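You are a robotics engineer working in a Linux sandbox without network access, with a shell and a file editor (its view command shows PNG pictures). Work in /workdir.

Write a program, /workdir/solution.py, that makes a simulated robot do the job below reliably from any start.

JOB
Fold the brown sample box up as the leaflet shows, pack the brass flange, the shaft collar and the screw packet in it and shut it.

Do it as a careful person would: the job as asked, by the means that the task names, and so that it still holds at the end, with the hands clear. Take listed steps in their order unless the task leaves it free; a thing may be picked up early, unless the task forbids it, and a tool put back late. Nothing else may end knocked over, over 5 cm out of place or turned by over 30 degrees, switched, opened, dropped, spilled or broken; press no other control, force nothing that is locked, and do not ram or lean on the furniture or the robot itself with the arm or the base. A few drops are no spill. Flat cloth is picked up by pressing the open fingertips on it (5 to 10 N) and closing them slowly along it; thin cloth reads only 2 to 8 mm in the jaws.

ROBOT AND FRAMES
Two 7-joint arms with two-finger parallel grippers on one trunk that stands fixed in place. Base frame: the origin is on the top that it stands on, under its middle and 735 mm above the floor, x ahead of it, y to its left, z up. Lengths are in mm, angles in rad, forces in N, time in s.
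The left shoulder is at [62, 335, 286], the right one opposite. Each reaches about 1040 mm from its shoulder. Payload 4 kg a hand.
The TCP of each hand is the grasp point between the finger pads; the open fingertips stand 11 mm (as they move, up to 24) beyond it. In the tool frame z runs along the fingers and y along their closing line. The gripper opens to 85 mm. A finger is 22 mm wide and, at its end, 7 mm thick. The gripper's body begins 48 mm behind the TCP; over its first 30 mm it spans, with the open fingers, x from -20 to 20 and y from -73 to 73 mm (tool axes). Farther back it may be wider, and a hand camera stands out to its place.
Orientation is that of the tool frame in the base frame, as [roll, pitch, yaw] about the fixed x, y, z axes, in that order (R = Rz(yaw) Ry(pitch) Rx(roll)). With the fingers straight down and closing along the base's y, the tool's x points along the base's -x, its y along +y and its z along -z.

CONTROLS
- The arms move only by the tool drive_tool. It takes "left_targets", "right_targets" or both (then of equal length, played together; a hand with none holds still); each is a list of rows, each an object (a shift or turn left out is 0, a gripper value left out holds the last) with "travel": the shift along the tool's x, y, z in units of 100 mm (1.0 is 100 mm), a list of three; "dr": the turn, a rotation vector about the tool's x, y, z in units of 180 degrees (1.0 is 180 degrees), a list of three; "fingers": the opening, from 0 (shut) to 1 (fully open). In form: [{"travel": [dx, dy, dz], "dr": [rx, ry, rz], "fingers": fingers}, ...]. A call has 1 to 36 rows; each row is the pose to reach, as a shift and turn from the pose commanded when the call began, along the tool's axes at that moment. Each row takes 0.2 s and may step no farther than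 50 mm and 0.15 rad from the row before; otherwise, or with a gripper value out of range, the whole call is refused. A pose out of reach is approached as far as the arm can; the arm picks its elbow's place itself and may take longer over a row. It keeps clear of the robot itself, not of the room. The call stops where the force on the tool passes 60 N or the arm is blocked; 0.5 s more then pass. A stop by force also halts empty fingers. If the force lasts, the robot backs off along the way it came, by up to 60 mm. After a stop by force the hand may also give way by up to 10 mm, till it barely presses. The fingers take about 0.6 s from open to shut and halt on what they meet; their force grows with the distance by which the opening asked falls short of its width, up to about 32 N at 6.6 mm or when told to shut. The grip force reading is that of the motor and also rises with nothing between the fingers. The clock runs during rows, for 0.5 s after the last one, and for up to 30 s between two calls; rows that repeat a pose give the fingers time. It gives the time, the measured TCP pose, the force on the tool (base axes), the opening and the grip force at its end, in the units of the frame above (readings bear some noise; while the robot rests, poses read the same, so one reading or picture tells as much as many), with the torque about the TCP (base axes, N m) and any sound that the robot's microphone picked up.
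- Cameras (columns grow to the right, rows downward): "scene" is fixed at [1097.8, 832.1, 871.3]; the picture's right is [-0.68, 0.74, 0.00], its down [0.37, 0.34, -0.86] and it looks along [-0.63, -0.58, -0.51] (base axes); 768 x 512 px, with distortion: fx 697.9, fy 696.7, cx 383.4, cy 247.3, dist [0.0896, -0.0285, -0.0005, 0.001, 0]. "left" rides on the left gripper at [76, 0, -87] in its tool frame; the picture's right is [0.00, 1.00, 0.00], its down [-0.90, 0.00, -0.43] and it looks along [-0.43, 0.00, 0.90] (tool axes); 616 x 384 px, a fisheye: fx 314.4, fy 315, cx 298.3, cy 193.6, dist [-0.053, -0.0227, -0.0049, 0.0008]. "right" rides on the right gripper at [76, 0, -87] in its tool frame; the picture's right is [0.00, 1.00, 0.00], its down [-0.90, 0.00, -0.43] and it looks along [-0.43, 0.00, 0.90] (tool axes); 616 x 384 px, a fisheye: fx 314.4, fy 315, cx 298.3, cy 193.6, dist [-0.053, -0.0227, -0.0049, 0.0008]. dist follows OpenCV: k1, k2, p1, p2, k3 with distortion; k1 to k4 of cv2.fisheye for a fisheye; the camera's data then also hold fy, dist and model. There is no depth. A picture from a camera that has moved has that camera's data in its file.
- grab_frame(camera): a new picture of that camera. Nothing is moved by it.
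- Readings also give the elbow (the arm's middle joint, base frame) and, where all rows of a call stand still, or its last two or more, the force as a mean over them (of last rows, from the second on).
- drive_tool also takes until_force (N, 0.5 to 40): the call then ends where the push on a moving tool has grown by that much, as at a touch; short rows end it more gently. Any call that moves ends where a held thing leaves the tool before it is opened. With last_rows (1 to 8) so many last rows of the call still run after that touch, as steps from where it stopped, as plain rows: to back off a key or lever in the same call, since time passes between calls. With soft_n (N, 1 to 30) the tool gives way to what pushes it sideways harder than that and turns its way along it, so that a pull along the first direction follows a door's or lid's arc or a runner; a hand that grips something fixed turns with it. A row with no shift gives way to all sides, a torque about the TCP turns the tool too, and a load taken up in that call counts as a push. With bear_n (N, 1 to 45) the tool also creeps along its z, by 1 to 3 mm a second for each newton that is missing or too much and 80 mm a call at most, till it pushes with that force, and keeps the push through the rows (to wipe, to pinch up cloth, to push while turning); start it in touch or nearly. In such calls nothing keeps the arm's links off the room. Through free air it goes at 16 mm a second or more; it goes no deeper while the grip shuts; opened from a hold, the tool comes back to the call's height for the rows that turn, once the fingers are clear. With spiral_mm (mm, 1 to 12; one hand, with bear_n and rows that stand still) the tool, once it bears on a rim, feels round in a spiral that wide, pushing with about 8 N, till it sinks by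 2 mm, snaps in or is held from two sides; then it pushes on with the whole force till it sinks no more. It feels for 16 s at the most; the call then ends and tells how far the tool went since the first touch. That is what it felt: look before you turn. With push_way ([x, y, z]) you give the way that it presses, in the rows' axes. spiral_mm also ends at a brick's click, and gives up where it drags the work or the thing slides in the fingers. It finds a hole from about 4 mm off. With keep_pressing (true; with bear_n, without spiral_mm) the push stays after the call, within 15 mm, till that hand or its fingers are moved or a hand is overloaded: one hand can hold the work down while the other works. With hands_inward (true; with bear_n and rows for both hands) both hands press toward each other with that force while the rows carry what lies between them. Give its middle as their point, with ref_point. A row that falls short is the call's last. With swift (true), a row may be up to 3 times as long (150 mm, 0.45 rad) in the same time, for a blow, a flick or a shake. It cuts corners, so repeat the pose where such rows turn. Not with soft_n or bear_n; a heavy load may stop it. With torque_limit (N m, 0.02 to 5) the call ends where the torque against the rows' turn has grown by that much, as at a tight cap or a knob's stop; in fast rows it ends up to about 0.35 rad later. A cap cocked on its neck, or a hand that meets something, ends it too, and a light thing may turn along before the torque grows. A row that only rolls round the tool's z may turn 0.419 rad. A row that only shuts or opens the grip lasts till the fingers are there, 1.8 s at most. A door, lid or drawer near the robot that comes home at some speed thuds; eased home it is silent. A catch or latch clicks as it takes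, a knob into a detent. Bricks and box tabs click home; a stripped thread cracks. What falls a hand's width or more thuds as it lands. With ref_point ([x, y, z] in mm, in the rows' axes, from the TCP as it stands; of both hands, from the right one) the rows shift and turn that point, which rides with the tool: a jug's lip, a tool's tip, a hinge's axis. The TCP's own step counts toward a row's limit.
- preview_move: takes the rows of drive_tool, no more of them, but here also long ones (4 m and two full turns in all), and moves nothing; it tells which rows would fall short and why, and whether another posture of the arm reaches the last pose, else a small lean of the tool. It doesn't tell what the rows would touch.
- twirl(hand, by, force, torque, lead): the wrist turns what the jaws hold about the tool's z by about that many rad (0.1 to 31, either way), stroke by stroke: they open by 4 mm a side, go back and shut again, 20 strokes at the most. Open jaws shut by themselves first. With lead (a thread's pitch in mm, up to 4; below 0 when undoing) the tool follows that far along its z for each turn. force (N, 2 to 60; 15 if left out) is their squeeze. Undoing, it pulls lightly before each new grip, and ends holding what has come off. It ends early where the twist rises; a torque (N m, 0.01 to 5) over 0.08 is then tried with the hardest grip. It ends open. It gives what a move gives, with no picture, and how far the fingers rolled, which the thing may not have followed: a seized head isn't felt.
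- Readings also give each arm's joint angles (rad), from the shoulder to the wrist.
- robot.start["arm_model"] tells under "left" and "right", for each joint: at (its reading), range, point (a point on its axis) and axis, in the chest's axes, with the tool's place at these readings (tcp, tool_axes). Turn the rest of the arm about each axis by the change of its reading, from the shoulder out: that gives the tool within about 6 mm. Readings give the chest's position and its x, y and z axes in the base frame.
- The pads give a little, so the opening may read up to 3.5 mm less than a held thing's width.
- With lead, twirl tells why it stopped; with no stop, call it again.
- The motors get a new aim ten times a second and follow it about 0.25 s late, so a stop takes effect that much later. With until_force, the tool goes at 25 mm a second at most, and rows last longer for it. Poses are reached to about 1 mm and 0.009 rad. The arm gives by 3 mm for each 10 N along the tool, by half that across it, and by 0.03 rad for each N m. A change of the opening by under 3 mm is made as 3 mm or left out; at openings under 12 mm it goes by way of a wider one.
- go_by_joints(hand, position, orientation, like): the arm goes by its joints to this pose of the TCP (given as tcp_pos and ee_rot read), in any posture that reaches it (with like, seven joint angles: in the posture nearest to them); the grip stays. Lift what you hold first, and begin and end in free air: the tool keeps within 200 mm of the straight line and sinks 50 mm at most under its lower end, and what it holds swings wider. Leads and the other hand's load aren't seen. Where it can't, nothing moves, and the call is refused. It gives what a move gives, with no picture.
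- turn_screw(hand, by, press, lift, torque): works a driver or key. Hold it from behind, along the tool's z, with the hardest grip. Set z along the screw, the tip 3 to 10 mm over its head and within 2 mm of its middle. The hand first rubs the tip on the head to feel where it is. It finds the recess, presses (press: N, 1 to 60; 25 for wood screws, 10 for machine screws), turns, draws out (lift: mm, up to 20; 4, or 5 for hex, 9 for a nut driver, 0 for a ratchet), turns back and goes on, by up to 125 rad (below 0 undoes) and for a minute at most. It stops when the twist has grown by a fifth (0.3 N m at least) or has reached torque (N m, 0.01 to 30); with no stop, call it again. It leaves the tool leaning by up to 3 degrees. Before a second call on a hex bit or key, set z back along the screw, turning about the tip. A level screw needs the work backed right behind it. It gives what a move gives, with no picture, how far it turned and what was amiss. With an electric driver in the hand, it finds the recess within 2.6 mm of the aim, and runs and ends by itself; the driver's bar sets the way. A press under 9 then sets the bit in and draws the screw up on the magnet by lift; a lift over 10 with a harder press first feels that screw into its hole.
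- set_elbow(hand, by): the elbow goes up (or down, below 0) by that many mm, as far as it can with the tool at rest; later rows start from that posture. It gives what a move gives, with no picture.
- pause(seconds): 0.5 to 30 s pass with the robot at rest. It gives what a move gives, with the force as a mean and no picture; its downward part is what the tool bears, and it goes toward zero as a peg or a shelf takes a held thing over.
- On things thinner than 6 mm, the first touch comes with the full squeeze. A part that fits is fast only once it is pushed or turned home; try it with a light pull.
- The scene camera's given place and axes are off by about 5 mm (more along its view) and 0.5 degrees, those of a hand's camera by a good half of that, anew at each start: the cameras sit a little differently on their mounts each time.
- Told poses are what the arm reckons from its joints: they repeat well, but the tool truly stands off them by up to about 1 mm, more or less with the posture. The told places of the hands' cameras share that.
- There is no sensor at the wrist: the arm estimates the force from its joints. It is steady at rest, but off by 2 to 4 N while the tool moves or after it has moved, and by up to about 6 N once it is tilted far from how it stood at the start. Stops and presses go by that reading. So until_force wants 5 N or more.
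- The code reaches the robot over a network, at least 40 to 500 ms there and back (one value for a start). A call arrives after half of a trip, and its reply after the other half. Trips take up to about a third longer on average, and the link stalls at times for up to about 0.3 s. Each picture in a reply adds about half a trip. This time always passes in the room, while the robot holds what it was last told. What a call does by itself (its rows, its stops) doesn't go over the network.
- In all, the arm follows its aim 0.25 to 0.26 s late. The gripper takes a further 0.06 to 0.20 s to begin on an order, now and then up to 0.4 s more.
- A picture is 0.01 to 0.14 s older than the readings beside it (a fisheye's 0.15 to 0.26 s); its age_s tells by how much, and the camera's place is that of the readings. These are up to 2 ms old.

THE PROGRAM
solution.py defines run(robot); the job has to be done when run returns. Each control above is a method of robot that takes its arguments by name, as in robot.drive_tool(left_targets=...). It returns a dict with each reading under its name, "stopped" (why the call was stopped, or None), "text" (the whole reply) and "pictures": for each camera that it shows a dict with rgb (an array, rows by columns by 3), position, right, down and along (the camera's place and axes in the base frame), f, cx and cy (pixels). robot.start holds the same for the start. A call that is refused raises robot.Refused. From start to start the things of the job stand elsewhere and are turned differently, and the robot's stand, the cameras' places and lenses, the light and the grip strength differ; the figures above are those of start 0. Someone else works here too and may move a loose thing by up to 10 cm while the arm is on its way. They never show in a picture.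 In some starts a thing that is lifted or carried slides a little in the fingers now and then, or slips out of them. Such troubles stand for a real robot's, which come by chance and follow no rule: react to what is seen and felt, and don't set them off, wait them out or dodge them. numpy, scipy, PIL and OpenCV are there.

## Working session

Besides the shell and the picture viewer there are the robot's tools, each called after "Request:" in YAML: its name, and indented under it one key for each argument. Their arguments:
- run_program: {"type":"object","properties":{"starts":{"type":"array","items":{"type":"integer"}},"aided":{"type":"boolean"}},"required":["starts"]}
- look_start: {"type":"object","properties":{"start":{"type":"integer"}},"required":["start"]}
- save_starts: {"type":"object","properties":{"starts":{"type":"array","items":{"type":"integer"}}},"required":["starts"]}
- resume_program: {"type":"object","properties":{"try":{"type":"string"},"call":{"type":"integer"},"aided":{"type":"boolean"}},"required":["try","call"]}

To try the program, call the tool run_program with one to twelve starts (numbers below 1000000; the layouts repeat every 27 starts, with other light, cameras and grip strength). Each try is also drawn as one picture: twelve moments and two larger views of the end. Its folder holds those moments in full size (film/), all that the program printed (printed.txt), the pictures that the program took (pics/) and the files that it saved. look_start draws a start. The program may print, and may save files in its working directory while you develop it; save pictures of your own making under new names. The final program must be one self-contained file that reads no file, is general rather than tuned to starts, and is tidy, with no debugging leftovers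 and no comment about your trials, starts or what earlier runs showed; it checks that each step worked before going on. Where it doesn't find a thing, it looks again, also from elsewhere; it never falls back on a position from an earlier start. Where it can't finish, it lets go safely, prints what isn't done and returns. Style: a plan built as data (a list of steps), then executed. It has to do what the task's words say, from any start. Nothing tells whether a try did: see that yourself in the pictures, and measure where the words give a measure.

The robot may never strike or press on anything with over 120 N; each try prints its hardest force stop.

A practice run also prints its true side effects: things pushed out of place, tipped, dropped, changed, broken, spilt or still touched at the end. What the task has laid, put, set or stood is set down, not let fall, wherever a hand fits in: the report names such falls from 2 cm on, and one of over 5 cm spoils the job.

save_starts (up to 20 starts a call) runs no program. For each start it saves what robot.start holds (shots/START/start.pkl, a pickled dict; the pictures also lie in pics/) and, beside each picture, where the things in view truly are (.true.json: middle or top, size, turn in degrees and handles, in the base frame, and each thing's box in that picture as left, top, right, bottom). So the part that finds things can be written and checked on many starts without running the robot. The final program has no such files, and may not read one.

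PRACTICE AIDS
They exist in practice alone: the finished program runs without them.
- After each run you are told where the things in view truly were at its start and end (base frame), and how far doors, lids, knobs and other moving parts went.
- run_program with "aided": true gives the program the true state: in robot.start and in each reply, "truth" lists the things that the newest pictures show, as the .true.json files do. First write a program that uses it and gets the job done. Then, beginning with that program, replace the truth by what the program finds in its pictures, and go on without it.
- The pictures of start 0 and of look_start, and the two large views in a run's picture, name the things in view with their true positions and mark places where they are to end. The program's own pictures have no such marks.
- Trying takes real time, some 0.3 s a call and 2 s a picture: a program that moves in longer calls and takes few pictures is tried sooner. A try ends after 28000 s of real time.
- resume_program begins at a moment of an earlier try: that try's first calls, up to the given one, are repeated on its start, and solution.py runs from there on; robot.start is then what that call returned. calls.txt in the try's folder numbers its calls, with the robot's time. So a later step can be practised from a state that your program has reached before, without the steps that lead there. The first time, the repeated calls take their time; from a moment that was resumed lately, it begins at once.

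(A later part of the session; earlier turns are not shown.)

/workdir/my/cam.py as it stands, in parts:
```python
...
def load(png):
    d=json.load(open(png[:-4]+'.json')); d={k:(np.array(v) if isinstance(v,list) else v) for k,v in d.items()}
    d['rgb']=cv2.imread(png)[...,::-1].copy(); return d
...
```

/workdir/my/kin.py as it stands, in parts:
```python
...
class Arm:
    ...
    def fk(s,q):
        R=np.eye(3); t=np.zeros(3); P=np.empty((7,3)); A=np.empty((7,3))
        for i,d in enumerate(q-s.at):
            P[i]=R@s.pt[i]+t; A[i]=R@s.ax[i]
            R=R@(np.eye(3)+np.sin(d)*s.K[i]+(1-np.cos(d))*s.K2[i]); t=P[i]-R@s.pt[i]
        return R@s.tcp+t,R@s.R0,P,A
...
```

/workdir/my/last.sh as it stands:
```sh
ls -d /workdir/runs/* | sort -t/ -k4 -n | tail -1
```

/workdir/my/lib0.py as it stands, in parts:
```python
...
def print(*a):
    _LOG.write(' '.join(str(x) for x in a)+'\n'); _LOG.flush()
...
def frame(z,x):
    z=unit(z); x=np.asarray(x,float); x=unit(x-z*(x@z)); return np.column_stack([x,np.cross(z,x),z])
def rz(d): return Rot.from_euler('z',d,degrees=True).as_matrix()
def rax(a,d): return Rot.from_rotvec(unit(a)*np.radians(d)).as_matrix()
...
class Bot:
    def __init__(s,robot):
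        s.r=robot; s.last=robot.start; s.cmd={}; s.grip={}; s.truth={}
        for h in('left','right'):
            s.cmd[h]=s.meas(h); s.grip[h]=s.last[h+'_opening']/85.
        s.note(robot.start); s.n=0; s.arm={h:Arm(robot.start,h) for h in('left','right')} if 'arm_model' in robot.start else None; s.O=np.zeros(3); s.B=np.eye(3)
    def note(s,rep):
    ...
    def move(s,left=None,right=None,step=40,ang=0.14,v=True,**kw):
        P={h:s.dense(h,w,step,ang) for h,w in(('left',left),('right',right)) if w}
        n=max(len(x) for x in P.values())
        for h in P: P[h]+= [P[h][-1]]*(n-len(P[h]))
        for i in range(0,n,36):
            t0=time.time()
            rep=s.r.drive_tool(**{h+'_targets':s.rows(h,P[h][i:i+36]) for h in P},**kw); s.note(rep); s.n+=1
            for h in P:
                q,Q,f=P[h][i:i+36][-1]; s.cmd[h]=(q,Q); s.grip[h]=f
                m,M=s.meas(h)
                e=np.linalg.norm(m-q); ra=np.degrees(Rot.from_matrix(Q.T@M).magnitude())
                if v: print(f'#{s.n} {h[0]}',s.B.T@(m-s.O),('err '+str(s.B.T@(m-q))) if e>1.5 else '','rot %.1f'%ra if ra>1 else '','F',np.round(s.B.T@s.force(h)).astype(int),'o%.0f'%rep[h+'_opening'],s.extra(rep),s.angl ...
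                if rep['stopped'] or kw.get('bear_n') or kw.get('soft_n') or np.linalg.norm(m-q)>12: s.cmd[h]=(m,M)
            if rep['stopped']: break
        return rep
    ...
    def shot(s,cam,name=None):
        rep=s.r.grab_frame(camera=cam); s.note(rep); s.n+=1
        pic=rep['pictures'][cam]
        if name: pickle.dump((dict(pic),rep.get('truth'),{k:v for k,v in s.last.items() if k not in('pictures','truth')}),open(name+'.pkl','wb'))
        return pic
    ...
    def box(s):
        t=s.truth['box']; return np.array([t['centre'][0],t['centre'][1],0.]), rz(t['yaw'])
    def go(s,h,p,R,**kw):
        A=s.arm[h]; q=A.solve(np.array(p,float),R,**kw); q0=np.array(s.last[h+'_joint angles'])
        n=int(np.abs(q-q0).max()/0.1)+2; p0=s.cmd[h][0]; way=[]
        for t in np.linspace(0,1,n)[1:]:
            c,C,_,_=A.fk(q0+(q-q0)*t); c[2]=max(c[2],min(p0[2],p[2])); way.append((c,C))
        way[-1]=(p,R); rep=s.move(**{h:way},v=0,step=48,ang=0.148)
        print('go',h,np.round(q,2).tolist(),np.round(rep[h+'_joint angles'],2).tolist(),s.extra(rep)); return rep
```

View /workdir/my/a.png

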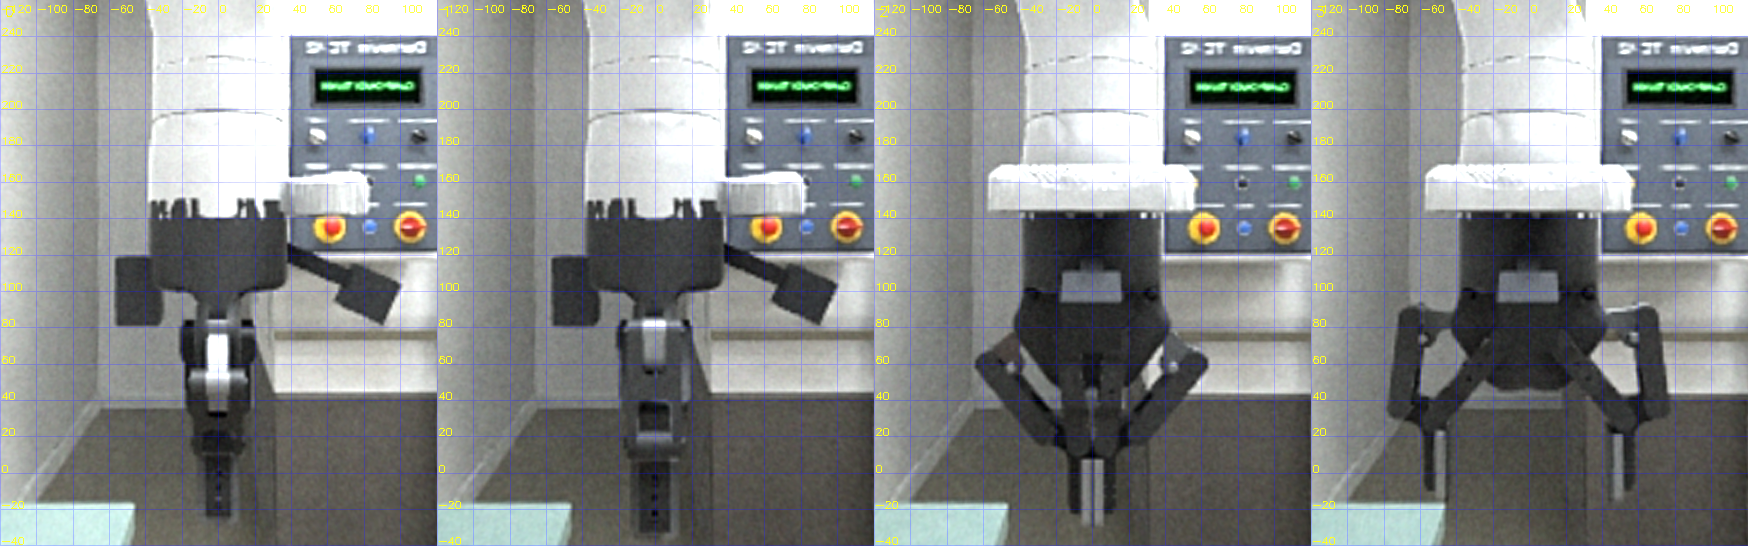

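```bash
cd /workdir
cat > my/clear.py <<'E'
def hand_boxes(g):
    o=42.5*g; t=24-13*g**2.2
    bx=[((0,0,-122),(30,30,24)),((0,0,-75),(18,42,27)),((-46,0,-101),(11,16,19)),((80,0,-101),(20,15,19)),((50,0,-115),(15,8,8)),((57,0,-153),(23,45,12))]
    for s in(-1,1):
        bx+=[((0,s*(o+3.5),t-18),(11,3.5,18)),((0,s*(o+10),t-21),(8,3,15)),((0,s*(o+15),t-44),(18,15,8))]
        y=o+30; y2=63+10*g
        bx+=[((0,s*(y+(y2-y)*k-10),t-50-k*(34+10*g)),(18,10,7)) for k in(0.15,0.4,0.7,1)]
    return np.array([b[0] for b in bx],float),np.array([b[1] for b in bx],float)
_U=np.array([(x,y,z) for x in(-1,0,1) for y in(-1,0,1) for z in(-1,0,1)],float)
def body(A,q,g):
    c,C,P,_=A.fk(q); m,h=hand_boxes(g)
    pts=(m[:,None]+h[:,None]*_U).reshape(-1,3)@C.T+c
    caps=[(c-C[:,2]*137,P[5],38),(P[5],P[5],58),(P[5],P[3],42),(P[3],P[3],65),(P[3],P[1],48),(P[1],P[1]*[1,1,0],50)]
    sp=np.concatenate([np.c_[np.linspace(a,b,14),np.full(14,r)] for a,b,r in caps])
    return dict(c=c,C=C,m=m,h=h,pts=np.r_[np.c_[pts,np.zeros(len(pts))],sp],sp=sp,hp=pts)
def sdf(Bd,X):
    L=(X[:,:3]-Bd['c'])@Bd['C']; d=np.abs(L[:,None]-Bd['m'])-Bd['h']
    d1=(np.linalg.norm(np.maximum(d,0),axis=2)+np.minimum(d.max(2),0)).min(1)
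    d2=(np.linalg.norm(X[:,None,:3]-Bd['sp'][:,:3],axis=2)-Bd['sp'][:,3]).min(1)
    return (np.minimum(d1,d2)-X[:,3]).min()
def clearance(b):
    L,R=[body(b.arm[h],np.array(b.last[h+'_joint angles']),b.last[h+'_opening']/85) for h in('left','right')]
    return min(sdf(L,R['pts']),sdf(R,L['pts']))
E
python3 - <<'E'
s=open('/workdir/my/lib0.py').read()
s=s.replace("'o%.0f'%rep[h+'_opening'],","'o%.0f'%rep[h+'_opening'] if rep[h+'_opening']>1 else '','c%.0f'%clearance(s) if clearance(s)<25 else '',")
s=s.replace("s.arm={h:Arm(robot.start,h) for h in('left','right')} if 'arm_model' in robot.start else None;","s.arm={h:Arm(robot.start if 'arm_model' in robot.start else pickle.load(open('/workdir/shots/20/start.pkl','rb')),h) for h in('left','right')};")
open('/workdir/my/lib0.py','w').write(s)
E
cat > my/e8.py <<'E'
def lean(R,d,deg): return rax(np.cross([0,0,1.],d),deg)@R
def at(P,R,pt=(0,0,24.)): return (P-R@np.array(pt,float),R)
STILL=[(None,)]*3
def run(robot):
    b=Bot(robot)
    c,B=b.box(); W=lambda x,y,z: c+B@np.array([x,y,z],float)
    RL=frame([0,0,-1],B[:,0]); RR=frame([0,0,-1],-B[:,0])
    b.move(left=[(None,None,0)],right=[(None,None,0)],v=0)
    b.go('left',W(100,0,120),RL); b.go('right',W(-100,0,120),RR); b.shot('left')
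    for F,st in((6,8),(6,30),(20,8)):
        c,B=b.box(); b.move(left=[at(W(0,0,30),RL),at(W(0,0,4),RL)],right=[(W(-180,0,120),RR)],v=0)
        b.move(left=STILL,bear_n=F); p=b.cmd['left'][0]
        b.move(left=[(p+[-40,0,0],RL)],bear_n=F,step=st)
        b.move(left=[(p,RL)],bear_n=F,step=st)
        b.move(left=[(p+[0,0,30],RL)],v=0)
    c,B=b.box()
    b.move(left=[at(W(110,0,30),RL),at(W(110,0,4),RL)],right=[at(W(-110,0,30),RR),at(W(-110,0,4),RR)],v=0)
    b.move(left=STILL,right=STILL,bear_n=8)
    for a0,a1 in((0,25),(25,5)):
        z=[b.cmd[h][0][2] for h in('left','right')]
        b.move(left=[(c+rz(a)@B@[110,0,z[0]],rz(a)@RL) for a in np.linspace(a0,a1,7)[1:]],right=[(c+rz(a)@B@[-110,0,z[1]],rz(a)@RR) for a in np.linspace(a0,a1,7)[1:]],bear_n=8)
    b.move(left=[(b.cmd['left'][0]+[0,0,30],)],right=[(b.cmd['right'][0]+[0,0,30],)],v=0)
    c,B=b.box(); b.O,b.B=c,B
    RL=frame([0,0,-1],B[:,0]); RR=lean(frame([0,0,-1],-B[:,0]),-B[:,0],12)
    tip=lambda x,y,z: at(W(x,y,z),RL,(-11,0,24))
    def arc(a,r,n,y): a=np.radians(a); return tip(76.5+r*np.cos(a)-n*np.sin(a),y,1.5+r*np.sin(a)+n*np.cos(a))
    b.move(left=[tip(128,20,25),tip(128,20,-0.7)],right=[at(W(-30,20,30),RR),at(W(-30,20,6),RR)],v=0)
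    b.move(right=STILL,bear_n=30,keep_pressing=True)
    b.move(left=[arc(0,38,-2.2,20)],step=3)
    b.move(left=[arc(a,38+max(a-40,0)/10,-2,20) for a in range(5,71,5)])
    b.move(left=[arc(70,60,-2,20),tip(128,-30,50),tip(128,-30,12)])
    b.move(left=[arc(a,36,-3,-30) for a in range(20,141,10)])
    for a in (150,160,170,180):
        b.move(left=[arc(a,36,-1.5,-30)],step=3)
        if a>150: b.move(left=[arc(t,36,-1.5,-30) for t in(140,120,100,80,70)]);b.move(left=[arc(t,36,-1.5,-30) for t in(80,100,120,140,150)],v=0)
    b.shot('scene')
E
cat my/lib0.py my/kin.py my/clear.py my/e8.py > solution.py
```

```text
(no output)
```

Request:
run_program:
  starts: [20]
  aided: true

```text
start 20: the program ran to its end; ended at 85 s after 42 calls; force stops 0; side effects: sample box is still touched; sample box right side is still touched; picture: runs/013_start20/film.png
truly, at the start (base frame, mm): brown sample box middle [234.0, -3.0, 2.0], turned 85.0 degrees; brass flange middle [256.0, -243.0, 9.0], turned 132.0 degrees; brown sample box inside top [232.0, -3.0, 3.0], turned 85.0 degrees; shaft collar middle [142.0, -176.0, 9.0], turned -160.0 degrees; screw packet middle [85.0, 182.0, 9.0], turned 123.0 degrees; brown sample box right front ear middle [329.0, 87.0, 2.0], turned to -0.0 degrees (shut 90.0, open 0.0); brown sample box inner wall middle [369.0, -16.0, 2.0], turned to -0.0 degrees (shut 90.0, open 0.0); brown sample box wall top middle [344.0, -13.0, 2.0], turned to -0.0 degrees (shut 90.0, open 0.0); brown sample box front wall middle [318.0, -11.0, 2.0], turned to -0.0 degrees (shut 90.0, open 0.0); brown sample box right side middle [243.0, 95.0, 2.0], turned to -0.0 degrees (shut 90.0, open 0.0); brown sample box left front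 ear middle [311.0, -110.0, 2.0], turned to -0.0 degrees (shut 90.0, open 0.0); brown sample box right back ear middle [160.0, 103.0, 2.0], turned to 0.0 degrees (shut 90.0, open 0.0); brown sample box left side middle [225.0, -102.0, 2.0], turned to -0.0 degrees (shut 90.0, open 0.0); brown sample box back wall middle [150.0, 4.0, 2.0], turned to -0.0 degrees (shut 90.0, open 0.0); brown sample box left back ear middle [142.0, -94.0, 2.0], turned to 0.0 degrees (shut 90.0, open 0.0); brown sample box right lid wing middle [77.0, 100.0, 2.0], turned to 0.0 degrees (shut 90.0, open 0.0)
truly, at the end (base frame, mm): brown sample box middle [221.0, -7.0, 1.0], turned 88.0 degrees; brass flange middle [256.0, -243.0, 9.0], turned 132.0 degrees; brown sample box inside top [219.0, -7.0, 3.0], turned 88.0 degrees; shaft collar middle [142.0, -176.0, 9.0], turned -160.0 degrees; screw packet middle [85.0, 182.0, 9.0], turned 123.0 degrees; brown sample box right side middle [223.0, 49.0, 13.0], turned to 150.3 degrees (shut 90.0, open 0.0); brown sample box right front ear middle [300.0, 58.0, 31.0], turned to -49.1 degrees (shut 90.0, open 0.0); brown sample box left side middle [218.0, -106.0, 2.0], turned to 0.2 degrees (shut 90.0, open 0.0); brown sample box back wall middle [137.0, -5.0, 2.0], turned to 0.2 degrees (shut 90.0, open 0.0); brown sample box front wall middle [305.0, -10.0, 2.0], turned to 0.0 degrees (shut 90.0, open 0.0); brown sample box left back ear middle [134.0, -104.0, 2.0], turned to 0.4 degrees (shut 90.0, open 0.0); brown sample box wall top middle [331.0, -11.0, 2.0], turned to -0.0 degrees (shut 90.0, open 0.0); brown sample box right back ear middle [148.0, 61.0, 29.0], turned to -49.0 degrees (shut 90.0, open 0.0); brown sample box inner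 wall middle [357.0, -12.0, 2.0], turned to -0.0 degrees (shut 90.0, open 0.0); brown sample box left front ear middle [305.0, -109.0, 2.0], turned to 0.2 degrees (shut 90.0, open 0.0); brown sample box lid middle [58.0, -2.0, 2.0], turned to -0.0 degrees (shut 90.0, open 0.0)
truly, parts that move: brown sample box right front ear turns from 90 (shut) to 0 (open) degrees: -0 at the start, -78.9 to 1.7 on the way, -49.1 at the end; brown sample box inner wall turns from 90 (shut) to 0 (open) degrees: -0 at the start, -0 to -0 on the way, -0 at the end; brown sample box wall top turns from 90 (shut) to 0 (open) degrees: -0 at the start, -0 to -0 on the way, -0 at the end; brown sample box front wall turns from 90 (shut) to 0 (open) degrees: -0 at the start, -0 to 0.2 on the way, 0 at the end; brown sample box right side turns from 90 (shut) to 0 (open) degrees: -0 at the start, -0.1 to 161.8 on the way, 150.3 at the end; brown sample box left front ear turns from 90 (shut) to 0 (open) degrees: -0 at the start, -0 to 0.2 on the way, 0.2 at the end; brown sample box right back ear turns from 90 (shut) to 0 (open) degrees: 0 at the start, -78.8 to 1.9 on the way, -49 at the end; brown sample box left side turns from 90 (shut) to 0 (open) degrees: -0 at the start, -0.1 to 0.3 on the way, 0.2 at the end
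```

```bash
cd /workdir; cat $(my/last.sh)/log.txt
```

```text
go left [0.9, 0.29, 0.0, 2.26, -0.0, 0.6, -2.39] [1.39, 0.32, 0.6, 2.27, -0.3, 0.63, -2.04] 
go right [0.94, 0.26, -0.0, 2.3, -0.0, 0.58, -2.6] [1.72, 0.36, 0.99, 2.32, -0.49, 0.67, -2.03] 
#7 l [234.2  -3.2  26.7]   F [1 3 7]     |234,-3,2 85/0
#8 l [195.2  -3.6  26.7]   F [5 1 6]     |211,-5,2 85/0
#9 l [232.7  -2.8  26.8] err [-1.5  0.4  0.1]  F [-2  0  6]     |230,-5,2 85/0
#12 l [230.4  -3.2  26.8]   F [1 2 5]     |230,-4,2 85/0
#13 l [192.2  -3.8  26.6] err [ 1.8 -0.6 -0.2]  F [ 4 -1  5]     |213,-6,2 85/0
#14 l [227.2  -3.6  26.8] err [-3.2 -0.4  0. ]  F [-3  0  5]     |225,-6,2 85/0
#17 l [227.2  -5.4  26.2] err [ 1.2  0.6 -1.8]  F [ 0  5 20]     |226,-6,2 85/0
#18 l [192.7  -7.9  26.4] err [ 5.5 -2.5  0.2] rot 1.2 F [ 8  1 19]     |200,-9,2 85/0
#19 l [217.2  -5.4  26.4] err [-10.    0.    0.2] rot 1.6 F [-8  2 20]     |219,-6,2 85/0
#22 l [235.2 105.8  26.7] err [ 4.6  2.2 -1.3]  F [1 0 7]    RBE=1 RFE=1 |221,-6,2 85/0
#22 r [ 211.5 -115.4   26.7]   F [0 0 7]    RBE=1 RFE=1 |221,-6,2 85/0
#23 l [184.8  98.8  26.7] err [1.4 1.4 0. ]  F [6 2 7]    RBE=1 RFE=1 |220,-7,2 98/0
#23 r [ 257.6 -110.2   26.8]   F [-3 -2  8]    RBE=1 RFE=1 |220,-7,2 98/0
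#24 l [217.2 103.9  26.6] err [-3.8 -0.1 -0.1] rot 1.0 F [-3  0  8]    RBE=1 RFE=1 |221,-7,2 88/0
#24 r [ 225.1 -114.6   26.7] err [ 4.1  1.4 -0.1]  F [ 5 -1  9]    RBE=1 RFE=1 |221,-7,2 88/0
#27 r [-36.1  23.9  27.9] err [-1.1  3.9 -1.6]  F [-6  2 31]    RBE=1 RFE=1 |221,-7,1 88/0
#28 l [132.5  18.1  23.9] err [ 7.  -1.9  0.6] rot 1.2 F [16 -4 13]    RBE=1 RFE=1 |221,-7,1 88/0
#29 l [104.1  19.   61.1] err [ 0.7 -1.  -2.2]  F [ 4 -1  2]    RBE=1 RFE=1 RS=70 |221,-7,1 88/0
#30 l [138.7 -31.8  35.2] err [-0.3 -1.8 -0.8]  F [ 2 -3  1]    RBE=1 RFE=1 RS=33 |221,-7,1 88/0
#31 l [ 63.  -31.8  50.8] err [ 1.2 -1.8 -0.1]  F [ 5 -3  4]  c23  RBE=-2 RFE=-2 RS=136 |221,-7,1 88/0
#32 l [ 59.5 -31.8  47.2] err [ 2.5 -1.8  2.4]  F [ 9 -1 11]  c23  RBE=-18 RFE=-18 RS=143 |221,-7,1 88/0
#33 l [ 57.  -31.8  43.5] err [ 2.9 -1.8  4.3]  F [10  0 16]  c22  RBE=-41 RFE=-41 RS=151 |221,-7,1 88/0
#34 l [100.2 -31.7  57.5] err [-1.1 -1.7 -1.3]  F [-1 -1  1]    RBE=-26 RFE=-26 RS=82 |221,-7,1 88/0
#36 l [ 54.3 -31.7  37.9] err [ 2.  -1.7  4.7]  F [10  1 18]  c21  RBE=-77 RFE=-77 RS=161 |221,-7,1 88/0
#37 l [100.2 -32.1  58.3] err [-1.  -2.1 -0.5]  F [1 0 1]    RBE=-37 RFE=-37 RS=89 |221,-7,1 88/0
#39 l [ 53.9 -31.8  37.3] err [ 2.4 -1.8 10.3]  F [14  1 31]  c22  RBE=-79 RFE=-79 RS=162 |221,-7,1 88/0
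#40 l [100.5 -31.7  57.8] err [-0.8 -1.7 -1. ]  F [ 0 -1  1]    RBE=-40 RFE=-40 RS=92 |221,-7,1 88/0
```

```bash
cd /workdir
cat >> my/clear.py <<'E'
def lean(R,d,deg): return rax(np.cross([0,0,1.],d),deg)@R
def at(P,R,pt=(0,0,24.)): return (P-R@np.array(pt,float),R)
STILL=[(None,)]*3
E
cat > my/e9.py <<'E'
def run(robot):
    b=Bot(robot)
    c,B=b.box(); W=lambda x,y,z: c+B@np.array([x,y,z],float)
    b.go('right',(400,-300,200),frame([0,0,-1],[0.3,-1,0]))
    def hook(c,B,y,z):
        R=lean(frame([0,0,-1],-B[:,1]),B[:,1],25)
        return at(c+B@np.array([0,y,z]),R,(-11,0,20.5))
    b.move(left=[(None,None,0.64)],v=0)
    b.go('left',*hook(c,B,-54,80)); b.shot('left')
    b.move(left=[hook(c,B,-58,6)],v=0)
    b.move(left=STILL,bear_n=6,push_way=list(b.cmd['left'][1].T@[0,0,-1])); z=(b.cmd['left'][0]-hook(c,B,-58,0)[0])[2]; print('z',z)
    for y in (-54,-50,-54):
        b.move(left=[hook(c,B,y,z-2)],step=3)
    b.shot('left')
    c0,B0=c,B
    for d,a in (((-30,0,0),0),((0,-40,0),0),((0,0,0),-30),((-10,0,0),25),((0,0,0),0)):
        b.move(left=[hook(c0+d,rz(a)@B0,-54,z-2)],step=15,ang=0.08); print('want',c0+d,85+a)
    b.move(left=[(b.cmd['left'][0]+[0,0,50],)],v=0)
    c,B=b.box(); b.O,b.B=c,B
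    RL=frame([0,0,-1],B[:,0]); RR=lean(frame([0,0,-1],-B[:,0]),-B[:,0],12)
    tip=lambda x,y,z: at(W(x,y,z),RL,(-11,0,24))
    def arc(a,r,n,y): a=np.radians(a); return tip(76.5+r*np.cos(a)-n*np.sin(a),y,1.5+r*np.sin(a)+n*np.cos(a))
    b.move(left=[(None,None,0)],right=[(None,None,0)],v=0)
    b.go('left',*tip(128,20,60)); b.go('right',*at(W(-30,20,60),RR))
    b.move(left=[tip(128,20,-0.7)],right=[at(W(-30,20,6),RR)],v=0)
    b.move(right=STILL,bear_n=30,keep_pressing=True)
    b.move(left=[arc(0,38,-2.2,20)],step=3)
    b.move(left=[arc(a,38+max(a-40,0)/10,-2,20) for a in range(5,71,5)])
    b.move(left=[arc(70,60,-2,20),tip(128,-30,50),tip(128,-30,12)],v=0)
    b.move(left=[arc(a,36,-3,-30) for a in range(20,61,10)],v=0)
    for i in range(6):
        b.move(left=[arc(t,36,-1.5,-30) for t in(80,100,120,130,140)])
        if i>3: robot.pause(seconds=30)
        b.move(left=[arc(t,36,-1.5,-30) for t in(130,120,100,80,60)])
E
cat my/lib0.py my/kin.py my/clear.py my/e9.py > solution.py
```

```text
(no output)
```

Request:
run_program:
  starts: [20]
  aided: true

```text
start 20: the program ran to its end; ended at 146 s after 40 calls; force stops 0; side effects: sample box is still touched; picture: runs/014_start20/film.png
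truly, at the start (base frame, mm): brown sample box middle [234.0, -3.0, 2.0], turned 85.0 degrees; brass flange middle [256.0, -243.0, 9.0], turned 132.0 degrees; brown sample box inside top [232.0, -3.0, 3.0], turned 85.0 degrees; shaft collar middle [142.0, -176.0, 9.0], turned -160.0 degrees; screw packet middle [85.0, 182.0, 9.0], turned 123.0 degrees; brown sample box right front ear middle [329.0, 87.0, 2.0], turned to -0.0 degrees (shut 90.0, open 0.0); brown sample box inner wall middle [369.0, -16.0, 2.0], turned to -0.0 degrees (shut 90.0, open 0.0); brown sample box wall top middle [344.0, -13.0, 2.0], turned to -0.0 degrees (shut 90.0, open 0.0); brown sample box front wall middle [318.0, -11.0, 2.0], turned to -0.0 degrees (shut 90.0, open 0.0); brown sample box right side middle [243.0, 95.0, 2.0], turned to -0.0 degrees (shut 90.0, open 0.0); brown sample box left front ear middle [311.0, -110.0, 2.0], turned to -0.0 degrees (shut 90.0, open 0.0); brown sample box right back ear middle [160.0, 103.0, 2.0], turned to 0.0 degrees (shut 90.0, open 0.0); brown sample box left side middle [225.0, -102.0, 2.0], turned to -0.0 degrees (shut 90.0, open 0.0); brown sample box back wall middle [150.0, 4.0, 2.0], turned to -0.0 degrees (shut 90.0, open 0.0); brown sample box left back ear middle [142.0, -94.0, 2.0], turned to 0.0 degrees (shut 90.0, open 0.0); brown sample box right lid wing middle [77.0, 100.0, 2.0], turned to 0.0 degrees (shut 90.0, open 0.0)
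truly, at the end (base frame, mm): brown sample box middle [217.0, -16.0, 1.0], turned 91.0 degrees; brass flange middle [256.0, -243.0, 9.0], turned 132.0 degrees; brown sample box inside top [215.0, -16.0, 3.0], turned 91.0 degrees; shaft collar middle [142.0, -176.0, 9.0], turned -160.0 degrees; screw packet middle [85.0, 182.0, 9.0], turned 123.0 degrees; brown sample box right side middle [216.0, 63.0, 24.0], turned to 82.6 degrees (shut 90.0, open 0.0); brown sample box right front ear middle [302.0, 65.0, 24.0], turned to -0.9 degrees (shut 90.0, open 0.0); brown sample box left side middle [218.0, -115.0, 2.0], turned to 0.3 degrees (shut 90.0, open 0.0); brown sample box back wall middle [133.0, -17.0, 2.0], turned to 0.2 degrees (shut 90.0, open 0.0); brown sample box left back ear middle [135.0, -116.0, 2.0], turned to 0.2 degrees (shut 90.0, open 0.0); brown sample box front wall middle [301.0, -15.0, 2.0], turned to 0.0 degrees (shut 90.0, open 0.0); brown sample box right back ear middle [132.0, 62.0, 24.0], turned to -0.9 degrees (shut 90.0, open 0.0); brown sample box left front ear middle [305.0, -114.0, 2.0], turned to 0.2 degrees (shut 90.0, open 0.0); brown sample box wall top middle [327.0, -14.0, 2.0], turned to 0.0 degrees (shut 90.0, open 0.0); brown sample box lid middle [54.0, -19.0, 2.0], turned to -0.1 degrees (shut 90.0, open 0.0); brown sample box left lid wing middle [52.0, -107.0, 2.0], turned to 0.0 degrees (shut 90.0, open 0.0)
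truly, parts that move: brown sample box right front ear turns from 90 (shut) to 0 (open) degrees: -0 at the start, -8.6 to 0.2 on the way, -0.9 at the end; brown sample box inner wall turns from 90 (shut) to 0 (open) degrees: -0 at the start, -0 to -0 on the way, -0 at the end; brown sample box wall top turns from 90 (shut) to 0 (open) degrees: -0 at the start, -0 to 0.1 on the way, 0 at the end; brown sample box front wall turns from 90 (shut) to 0 (open) degrees: -0 at the start, -0 to 0.1 on the way, 0 at the end; brown sample box right side turns from 90 (shut) to 0 (open) degrees: -0 at the start, -0 to 138.6 on the way, 82.6 at the end; brown sample box left front ear turns from 90 (shut) to 0 (open) degrees: -0 at the start, -0 to 0.2 on the way, 0.2 at the end; brown sample box right back ear turns from 90 (shut) to 0 (open) degrees: 0 at the start, -8.6 to 0.1 on the way, -0.9 at the end; brown sample box left side turns from 90 (shut) to 0 (open) degrees: -0 at the start, -0 to 0.3 on the way, 0.3 at the end
```

```bash
cd /workdir; cat $(my/last.sh)/log.txt
```

```text
go right [0.08, 0.21, 0.0, 2.0, -0.0, 0.93, -1.36] [0.78, 0.26, 0.85, 2.02, -0.24, 0.96, -1.08] 
go left [1.27, 0.47, 0.0, 2.17, 0.93, 0.51, -2.02] [1.76, 0.53, 0.65, 2.19, 0.25, 0.32, -1.35] 
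#7 l [293.4  -7.7  25.8] err [ 0.3  0.5 -3.4]  F [0 1 1] o54    |234,-3,2 85/0
z 2.5718894866009805
#8 l [288.6  -8.4  24.1]   F [1 1 1] o54    |234,-3,2 85/0
#9 l [285.3  -7.5  24.5]   F [2 0 2] o54    |231,-3,2 85/0
#10 l [288.5  -8.   24.2]   F [0 0 5] o54    |233,-3,2 85/0
#12 l [258.4  -7.5  23.7]   F [1 0 3] o54    |205,-1,2 85/0
want [204.  -3.   0.] 85
#13 l [288.4 -48.4  25.2] err [-0.7 -0.6  1.4]  F [-1  4  6] o55    |226,-26,2 81/0
want [234. -43.   0.] 85
#14 l [279.5 -37.2  25.3] err [ 0.2 -2.5  1.5]  F [3 0 5] o54    |226,-22,2 79/0
want [234.  -3.   0.] 55
#15 l [275.5  14.   25.4] err [-0.5 -1.9  1.6]  F [-1 -2  8] o55    |210,-13,2 97/0
want [224.  -3.   0.] 110
#16 l [288.1  -6.3  25.2] err [-1.   1.5  1.4]  F [0 2 9] o55    |217,-16,2 91/0
want [234.  -3.   0.] 85
go left [0.99, 0.32, 0.0, 2.45, 0.0, 0.38, -2.58] [1.53, 0.36, 0.68, 2.46, -0.53, 0.45, -1.99] 
go right [0.99, 0.35, 0.0, 2.43, -0.58, 0.22, -1.99] [1.33, 0.37, 0.43, 2.44, -0.97, 0.34, -1.57] 
#22 r [-34.2  19.9  28. ] err [ 0.8 -0.1 -1.5]  F [-5  0 34]     |217,-16,1 91/0
#23 l [132.4  20.1  24. ] err [6.9 0.1 0.7] rot 1.1 F [15 -5 10]     |217,-16,2 91/0
#24 l [106.3  20.7  65.4] err [2.9 0.7 2.1]  F [ 9 -1  8]    RS=66 |217,-16,1 91/0
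#27 l [ 62.4 -30.   50.7] err [1.5 0.  0.9]  F [8 0 5]  c19  RBE=-3 RFE=-3 RS=137 |217,-16,1 91/0
#28 l [106.9 -29.9  56.3]   F [ 0 -1  0]    RBE=-1 RFE=-1 RS=70 |217,-16,1 91/0
#29 l [ 62.4 -29.9  50.7] err [1.5 0.1 0.9]  F [ 6 -1  3]  c19  RBE=-3 RFE=-4 RS=137 |217,-16,1 91/0
#30 l [106.9 -29.3  56.1]   F [0 1 2]    RBE=-1 RFE=-1 RS=74 |217,-16,1 91/0
#31 l [ 62.4 -29.7  50.6] err [1.5 0.3 0.8]  F [ 6 -1  5]  c19  RBE=-4 RFE=-4 RS=137 |217,-16,1 91/0
#32 l [106.3 -29.9  56.1]   F [ 0 -1  1]    RBE=-1 RFE=-1 RS=76 |217,-16,1 91/0
#33 l [ 62.2 -29.6  50.9] err [1.3 0.4 1.1]  F [ 5 -1  5]  c18  RBE=-4 RFE=-4 RS=137 |217,-16,1 91/0
#34 l [106.9 -29.6  56.5]   F [1 0 1]    RBE=-1 RFE=-1 RS=78 |217,-16,1 91/0
#35 l [ 61.8 -29.8  50.8]   F [ 7 -2  6]  c19  RBE=-4 RFE=-4 RS=137 |217,-16,1 91/0
#36 l [106.5 -29.3  56.1]   F [-1 -1  1]    RBE=-1 RFE=-1 RS=83 |217,-16,1 91/0
#37 l [ 62.3 -29.7  50.8] err [1.4 0.3 1. ]  F [6 1 4]  c17  RBE=-4 RFE=-4 RS=137 |217,-16,1 91/0
#38 l [106.6 -29.8  56. ]   F [ 0 -1  1]    RBE=-1 RFE=-1 RS=83 |217,-16,1 91/0
```

```bash
cd /workdir; ls; ls my; cat my/lib0.py
```

```text
my
pics
runs
shots
solution.py
start0
a.png
b.png
cam.py
clear.py
e1.py
e2.py
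e3.py
e4.py
e5.py
e6.py
e7.py
e8.py
e9.py
kin.py
last.sh
leaf1.png
lib0.py
m1.png
m2.png
m3.png
mont.py
patch.py
import time, pickle
import numpy as np, cv2
from scipy.spatial.transform import Rotation as Rot, Slerp
np.set_printoptions(precision=1, suppress=True, linewidth=160)
_LOG=open('log.txt','w')
def print(*a):
    _LOG.write(' '.join(str(x) for x in a)+'\n'); _LOG.flush()
def unit(v):
    v=np.asarray(v,float); return v/np.linalg.norm(v)
def frame(z,x):
    z=unit(z); x=np.asarray(x,float); x=unit(x-z*(x@z)); return np.column_stack([x,np.cross(z,x),z])
def rz(d): return Rot.from_euler('z',d,degrees=True).as_matrix()
def rax(a,d): return Rot.from_rotvec(unit(a)*np.radians(d)).as_matrix()
DOWN=frame([0,0,-1],[-1,0,0])
class Bot:
    def __init__(s,robot):
        s.r=robot; s.last=robot.start; s.cmd={}; s.grip={}; s.truth={}
        for h in('left','right'):
            s.cmd[h]=s.meas(h); s.grip[h]=s.last[h+'_opening']/85.
        s.note(robot.start); s.n=0; s.arm={h:Arm(robot.start if 'arm_model' in robot.start else pickle.load(open('/workdir/shots/20/start.pkl','rb')),h) for h in('left','right')}; s.O=np.zeros(3); s.B=np.eye(3)
    def note(s,rep):
        if 'left_tcp_pos' in rep: s.last=rep
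        tr=rep.get('truth')
        if tr:
            if isinstance(tr,dict): tr=tr.get('things',[])
            for t in tr: s.truth[t['name'].replace('brown sample ','')]=t
    def meas(s,h):
        return np.array(s.last[h+'_tcp_pos'],float), Rot.from_euler('xyz',s.last[h+'_ee_rot']).as_matrix()
    def force(s,h): return np.array(s.last[h+'_wrist_force'])
    def dense(s,h,way,step,ang):
        p,R=s.cmd[h]; g=s.grip[h]; out=[]
        for w in way:
            q=p if w[0] is None else np.asarray(w[0],float); Q=R if len(w)<2 or w[1] is None else w[1]; f=g if len(w)<3 or w[2] is None else w[2]
            rv=Rot.from_matrix(R.T@Q).as_rotvec()
            n=max(1,int(np.ceil(max(np.linalg.norm(q-p)/step,np.linalg.norm(rv)/ang)-1e-6)))
            for i in range(1,n+1):
                out.append((p+(q-p)*i/n,R@Rot.from_rotvec(rv*i/n).as_matrix(),f))
            p,R,g=q,Q,f
        return out
    def rows(s,h,pts):
        p,R=s.cmd[h]
        return [dict(travel=(R.T@(q-p)/100).tolist(),dr=(Rot.from_matrix(R.T@Q).as_rotvec()/np.pi).tolist(),fingers=float(np.clip(f,0,1))) for q,Q,f in pts]
    def move(s,left=None,right=None,step=40,ang=0.14,v=True,**kw):
        P={h:s.dense(h,w,step,ang) for h,w in(('left',left),('right',right)) if w}
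        n=max(len(x) for x in P.values())
        for h in P: P[h]+= [P[h][-1]]*(n-len(P[h]))
        for i in range(0,n,36):
            t0=time.time()
            rep=s.r.drive_tool(**{h+'_targets':s.rows(h,P[h][i:i+36]) for h in P},**kw); s.note(rep); s.n+=1
            for h in P:
                q,Q,f=P[h][i:i+36][-1]; s.cmd[h]=(q,Q); s.grip[h]=f
                m,M=s.meas(h)
                e=np.linalg.norm(m-q); ra=np.degrees(Rot.from_matrix(Q.T@M).magnitude())
                if v: print(f'#{s.n} {h[0]}',s.B.T@(m-s.O),('err '+str(s.B.T@(m-q))) if e>1.5 else '','rot %.1f'%ra if ra>1 else '','F',np.round(s.B.T@s.force(h)).astype(int),'o%.0f'%rep[h+'_opening'] if rep[h+'_opening']>1 else '','c%.0f'%clearance(s) if clearance(s)<25 else '',s.extra(rep),s.angles() if s.truth else '')
                if rep['stopped'] or kw.get('bear_n') or kw.get('soft_n') or np.linalg.norm(m-q)>12: s.cmd[h]=(m,M)
            if rep['stopped']: break
        return rep
    def extra(s,rep):
        return [l.replace('hand out of reach, approached as far as the arm can','').replace(' (1 is at the shoulder)','').replace(': the force on the tool changed by as much as was asked; the commanded pose now lies on the row\'s line, as far along as the tool got',' touch') for l in rep['text'].split('\n') if not l.startswith(('t:','left_','right_','chest','pictures','left joints allow','right joints allow'))] or ''
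    def preview(s,h,way):
        p,R=s.cmd[h]
        return s.r.preview_move(**{h+'_targets':s.rows(h,[(np.array(w[0],float),w[1],s.grip[h]) for w in way])})
    def joints(s,h,p,R,like=None):
        kw={} if like is None else dict(like=[float(a) for a in like])
        rep=s.r.go_by_joints(hand=h,position=[float(a) for a in p],orientation=Rot.from_matrix(R).as_euler('xyz').tolist(),**kw); s.note(rep); s.n+=1
        s.cmd[h]=s.meas(h); print(f'#{s.n} joints',h,s.cmd[h][0],rep[h+'_joint angles'],rep['stopped'],s.extra(rep)); return rep
    def shot(s,cam,name=None):
        rep=s.r.grab_frame(camera=cam); s.note(rep); s.n+=1
        pic=rep['pictures'][cam]
        if name: pickle.dump((dict(pic),rep.get('truth'),{k:v for k,v in s.last.items() if k not in('pictures','truth')}),open(name+'.pkl','wb'))
        return pic
    def angles(s):
        ab=lambda k:''.join(w[0] for w in k.split()[1:]).upper()
        t=s.truth['box']
        return ' '.join(f"{ab(k)}={t['now']:.0f}" for k,t in sorted(s.truth.items()) if 'now' in t and abs(t['now'])>0.5)+f" |{t['centre'][0]:.0f},{t['centre'][1]:.0f},{t['centre'][2]:.0f} {t['yaw']:.0f}/{t['tilt']}" 
    def box(s):
        t=s.truth['box']; return np.array([t['centre'][0],t['centre'][1],0.]), rz(t['yaw'])
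    def go(s,h,p,R,**kw):
        A=s.arm[h]; q=A.solve(np.array(p,float),R,**kw); q0=np.array(s.last[h+'_joint angles'])
        n=int(np.abs(q-q0).max()/0.1)+2; p0=s.cmd[h][0]; way=[]
        for t in np.linspace(0,1,n)[1:]:
            c,C,_,_=A.fk(q0+(q-q0)*t); c[2]=max(c[2],min(p0[2],p[2])); way.append((c,C))
        way[-1]=(p,R); rep=s.move(**{h:way},v=0,step=48,ang=0.148)
        print('go',h,np.round(q,2).tolist(),np.round(rep[h+'_joint angles'],2).tolist(),s.extra(rep)); return rep
```

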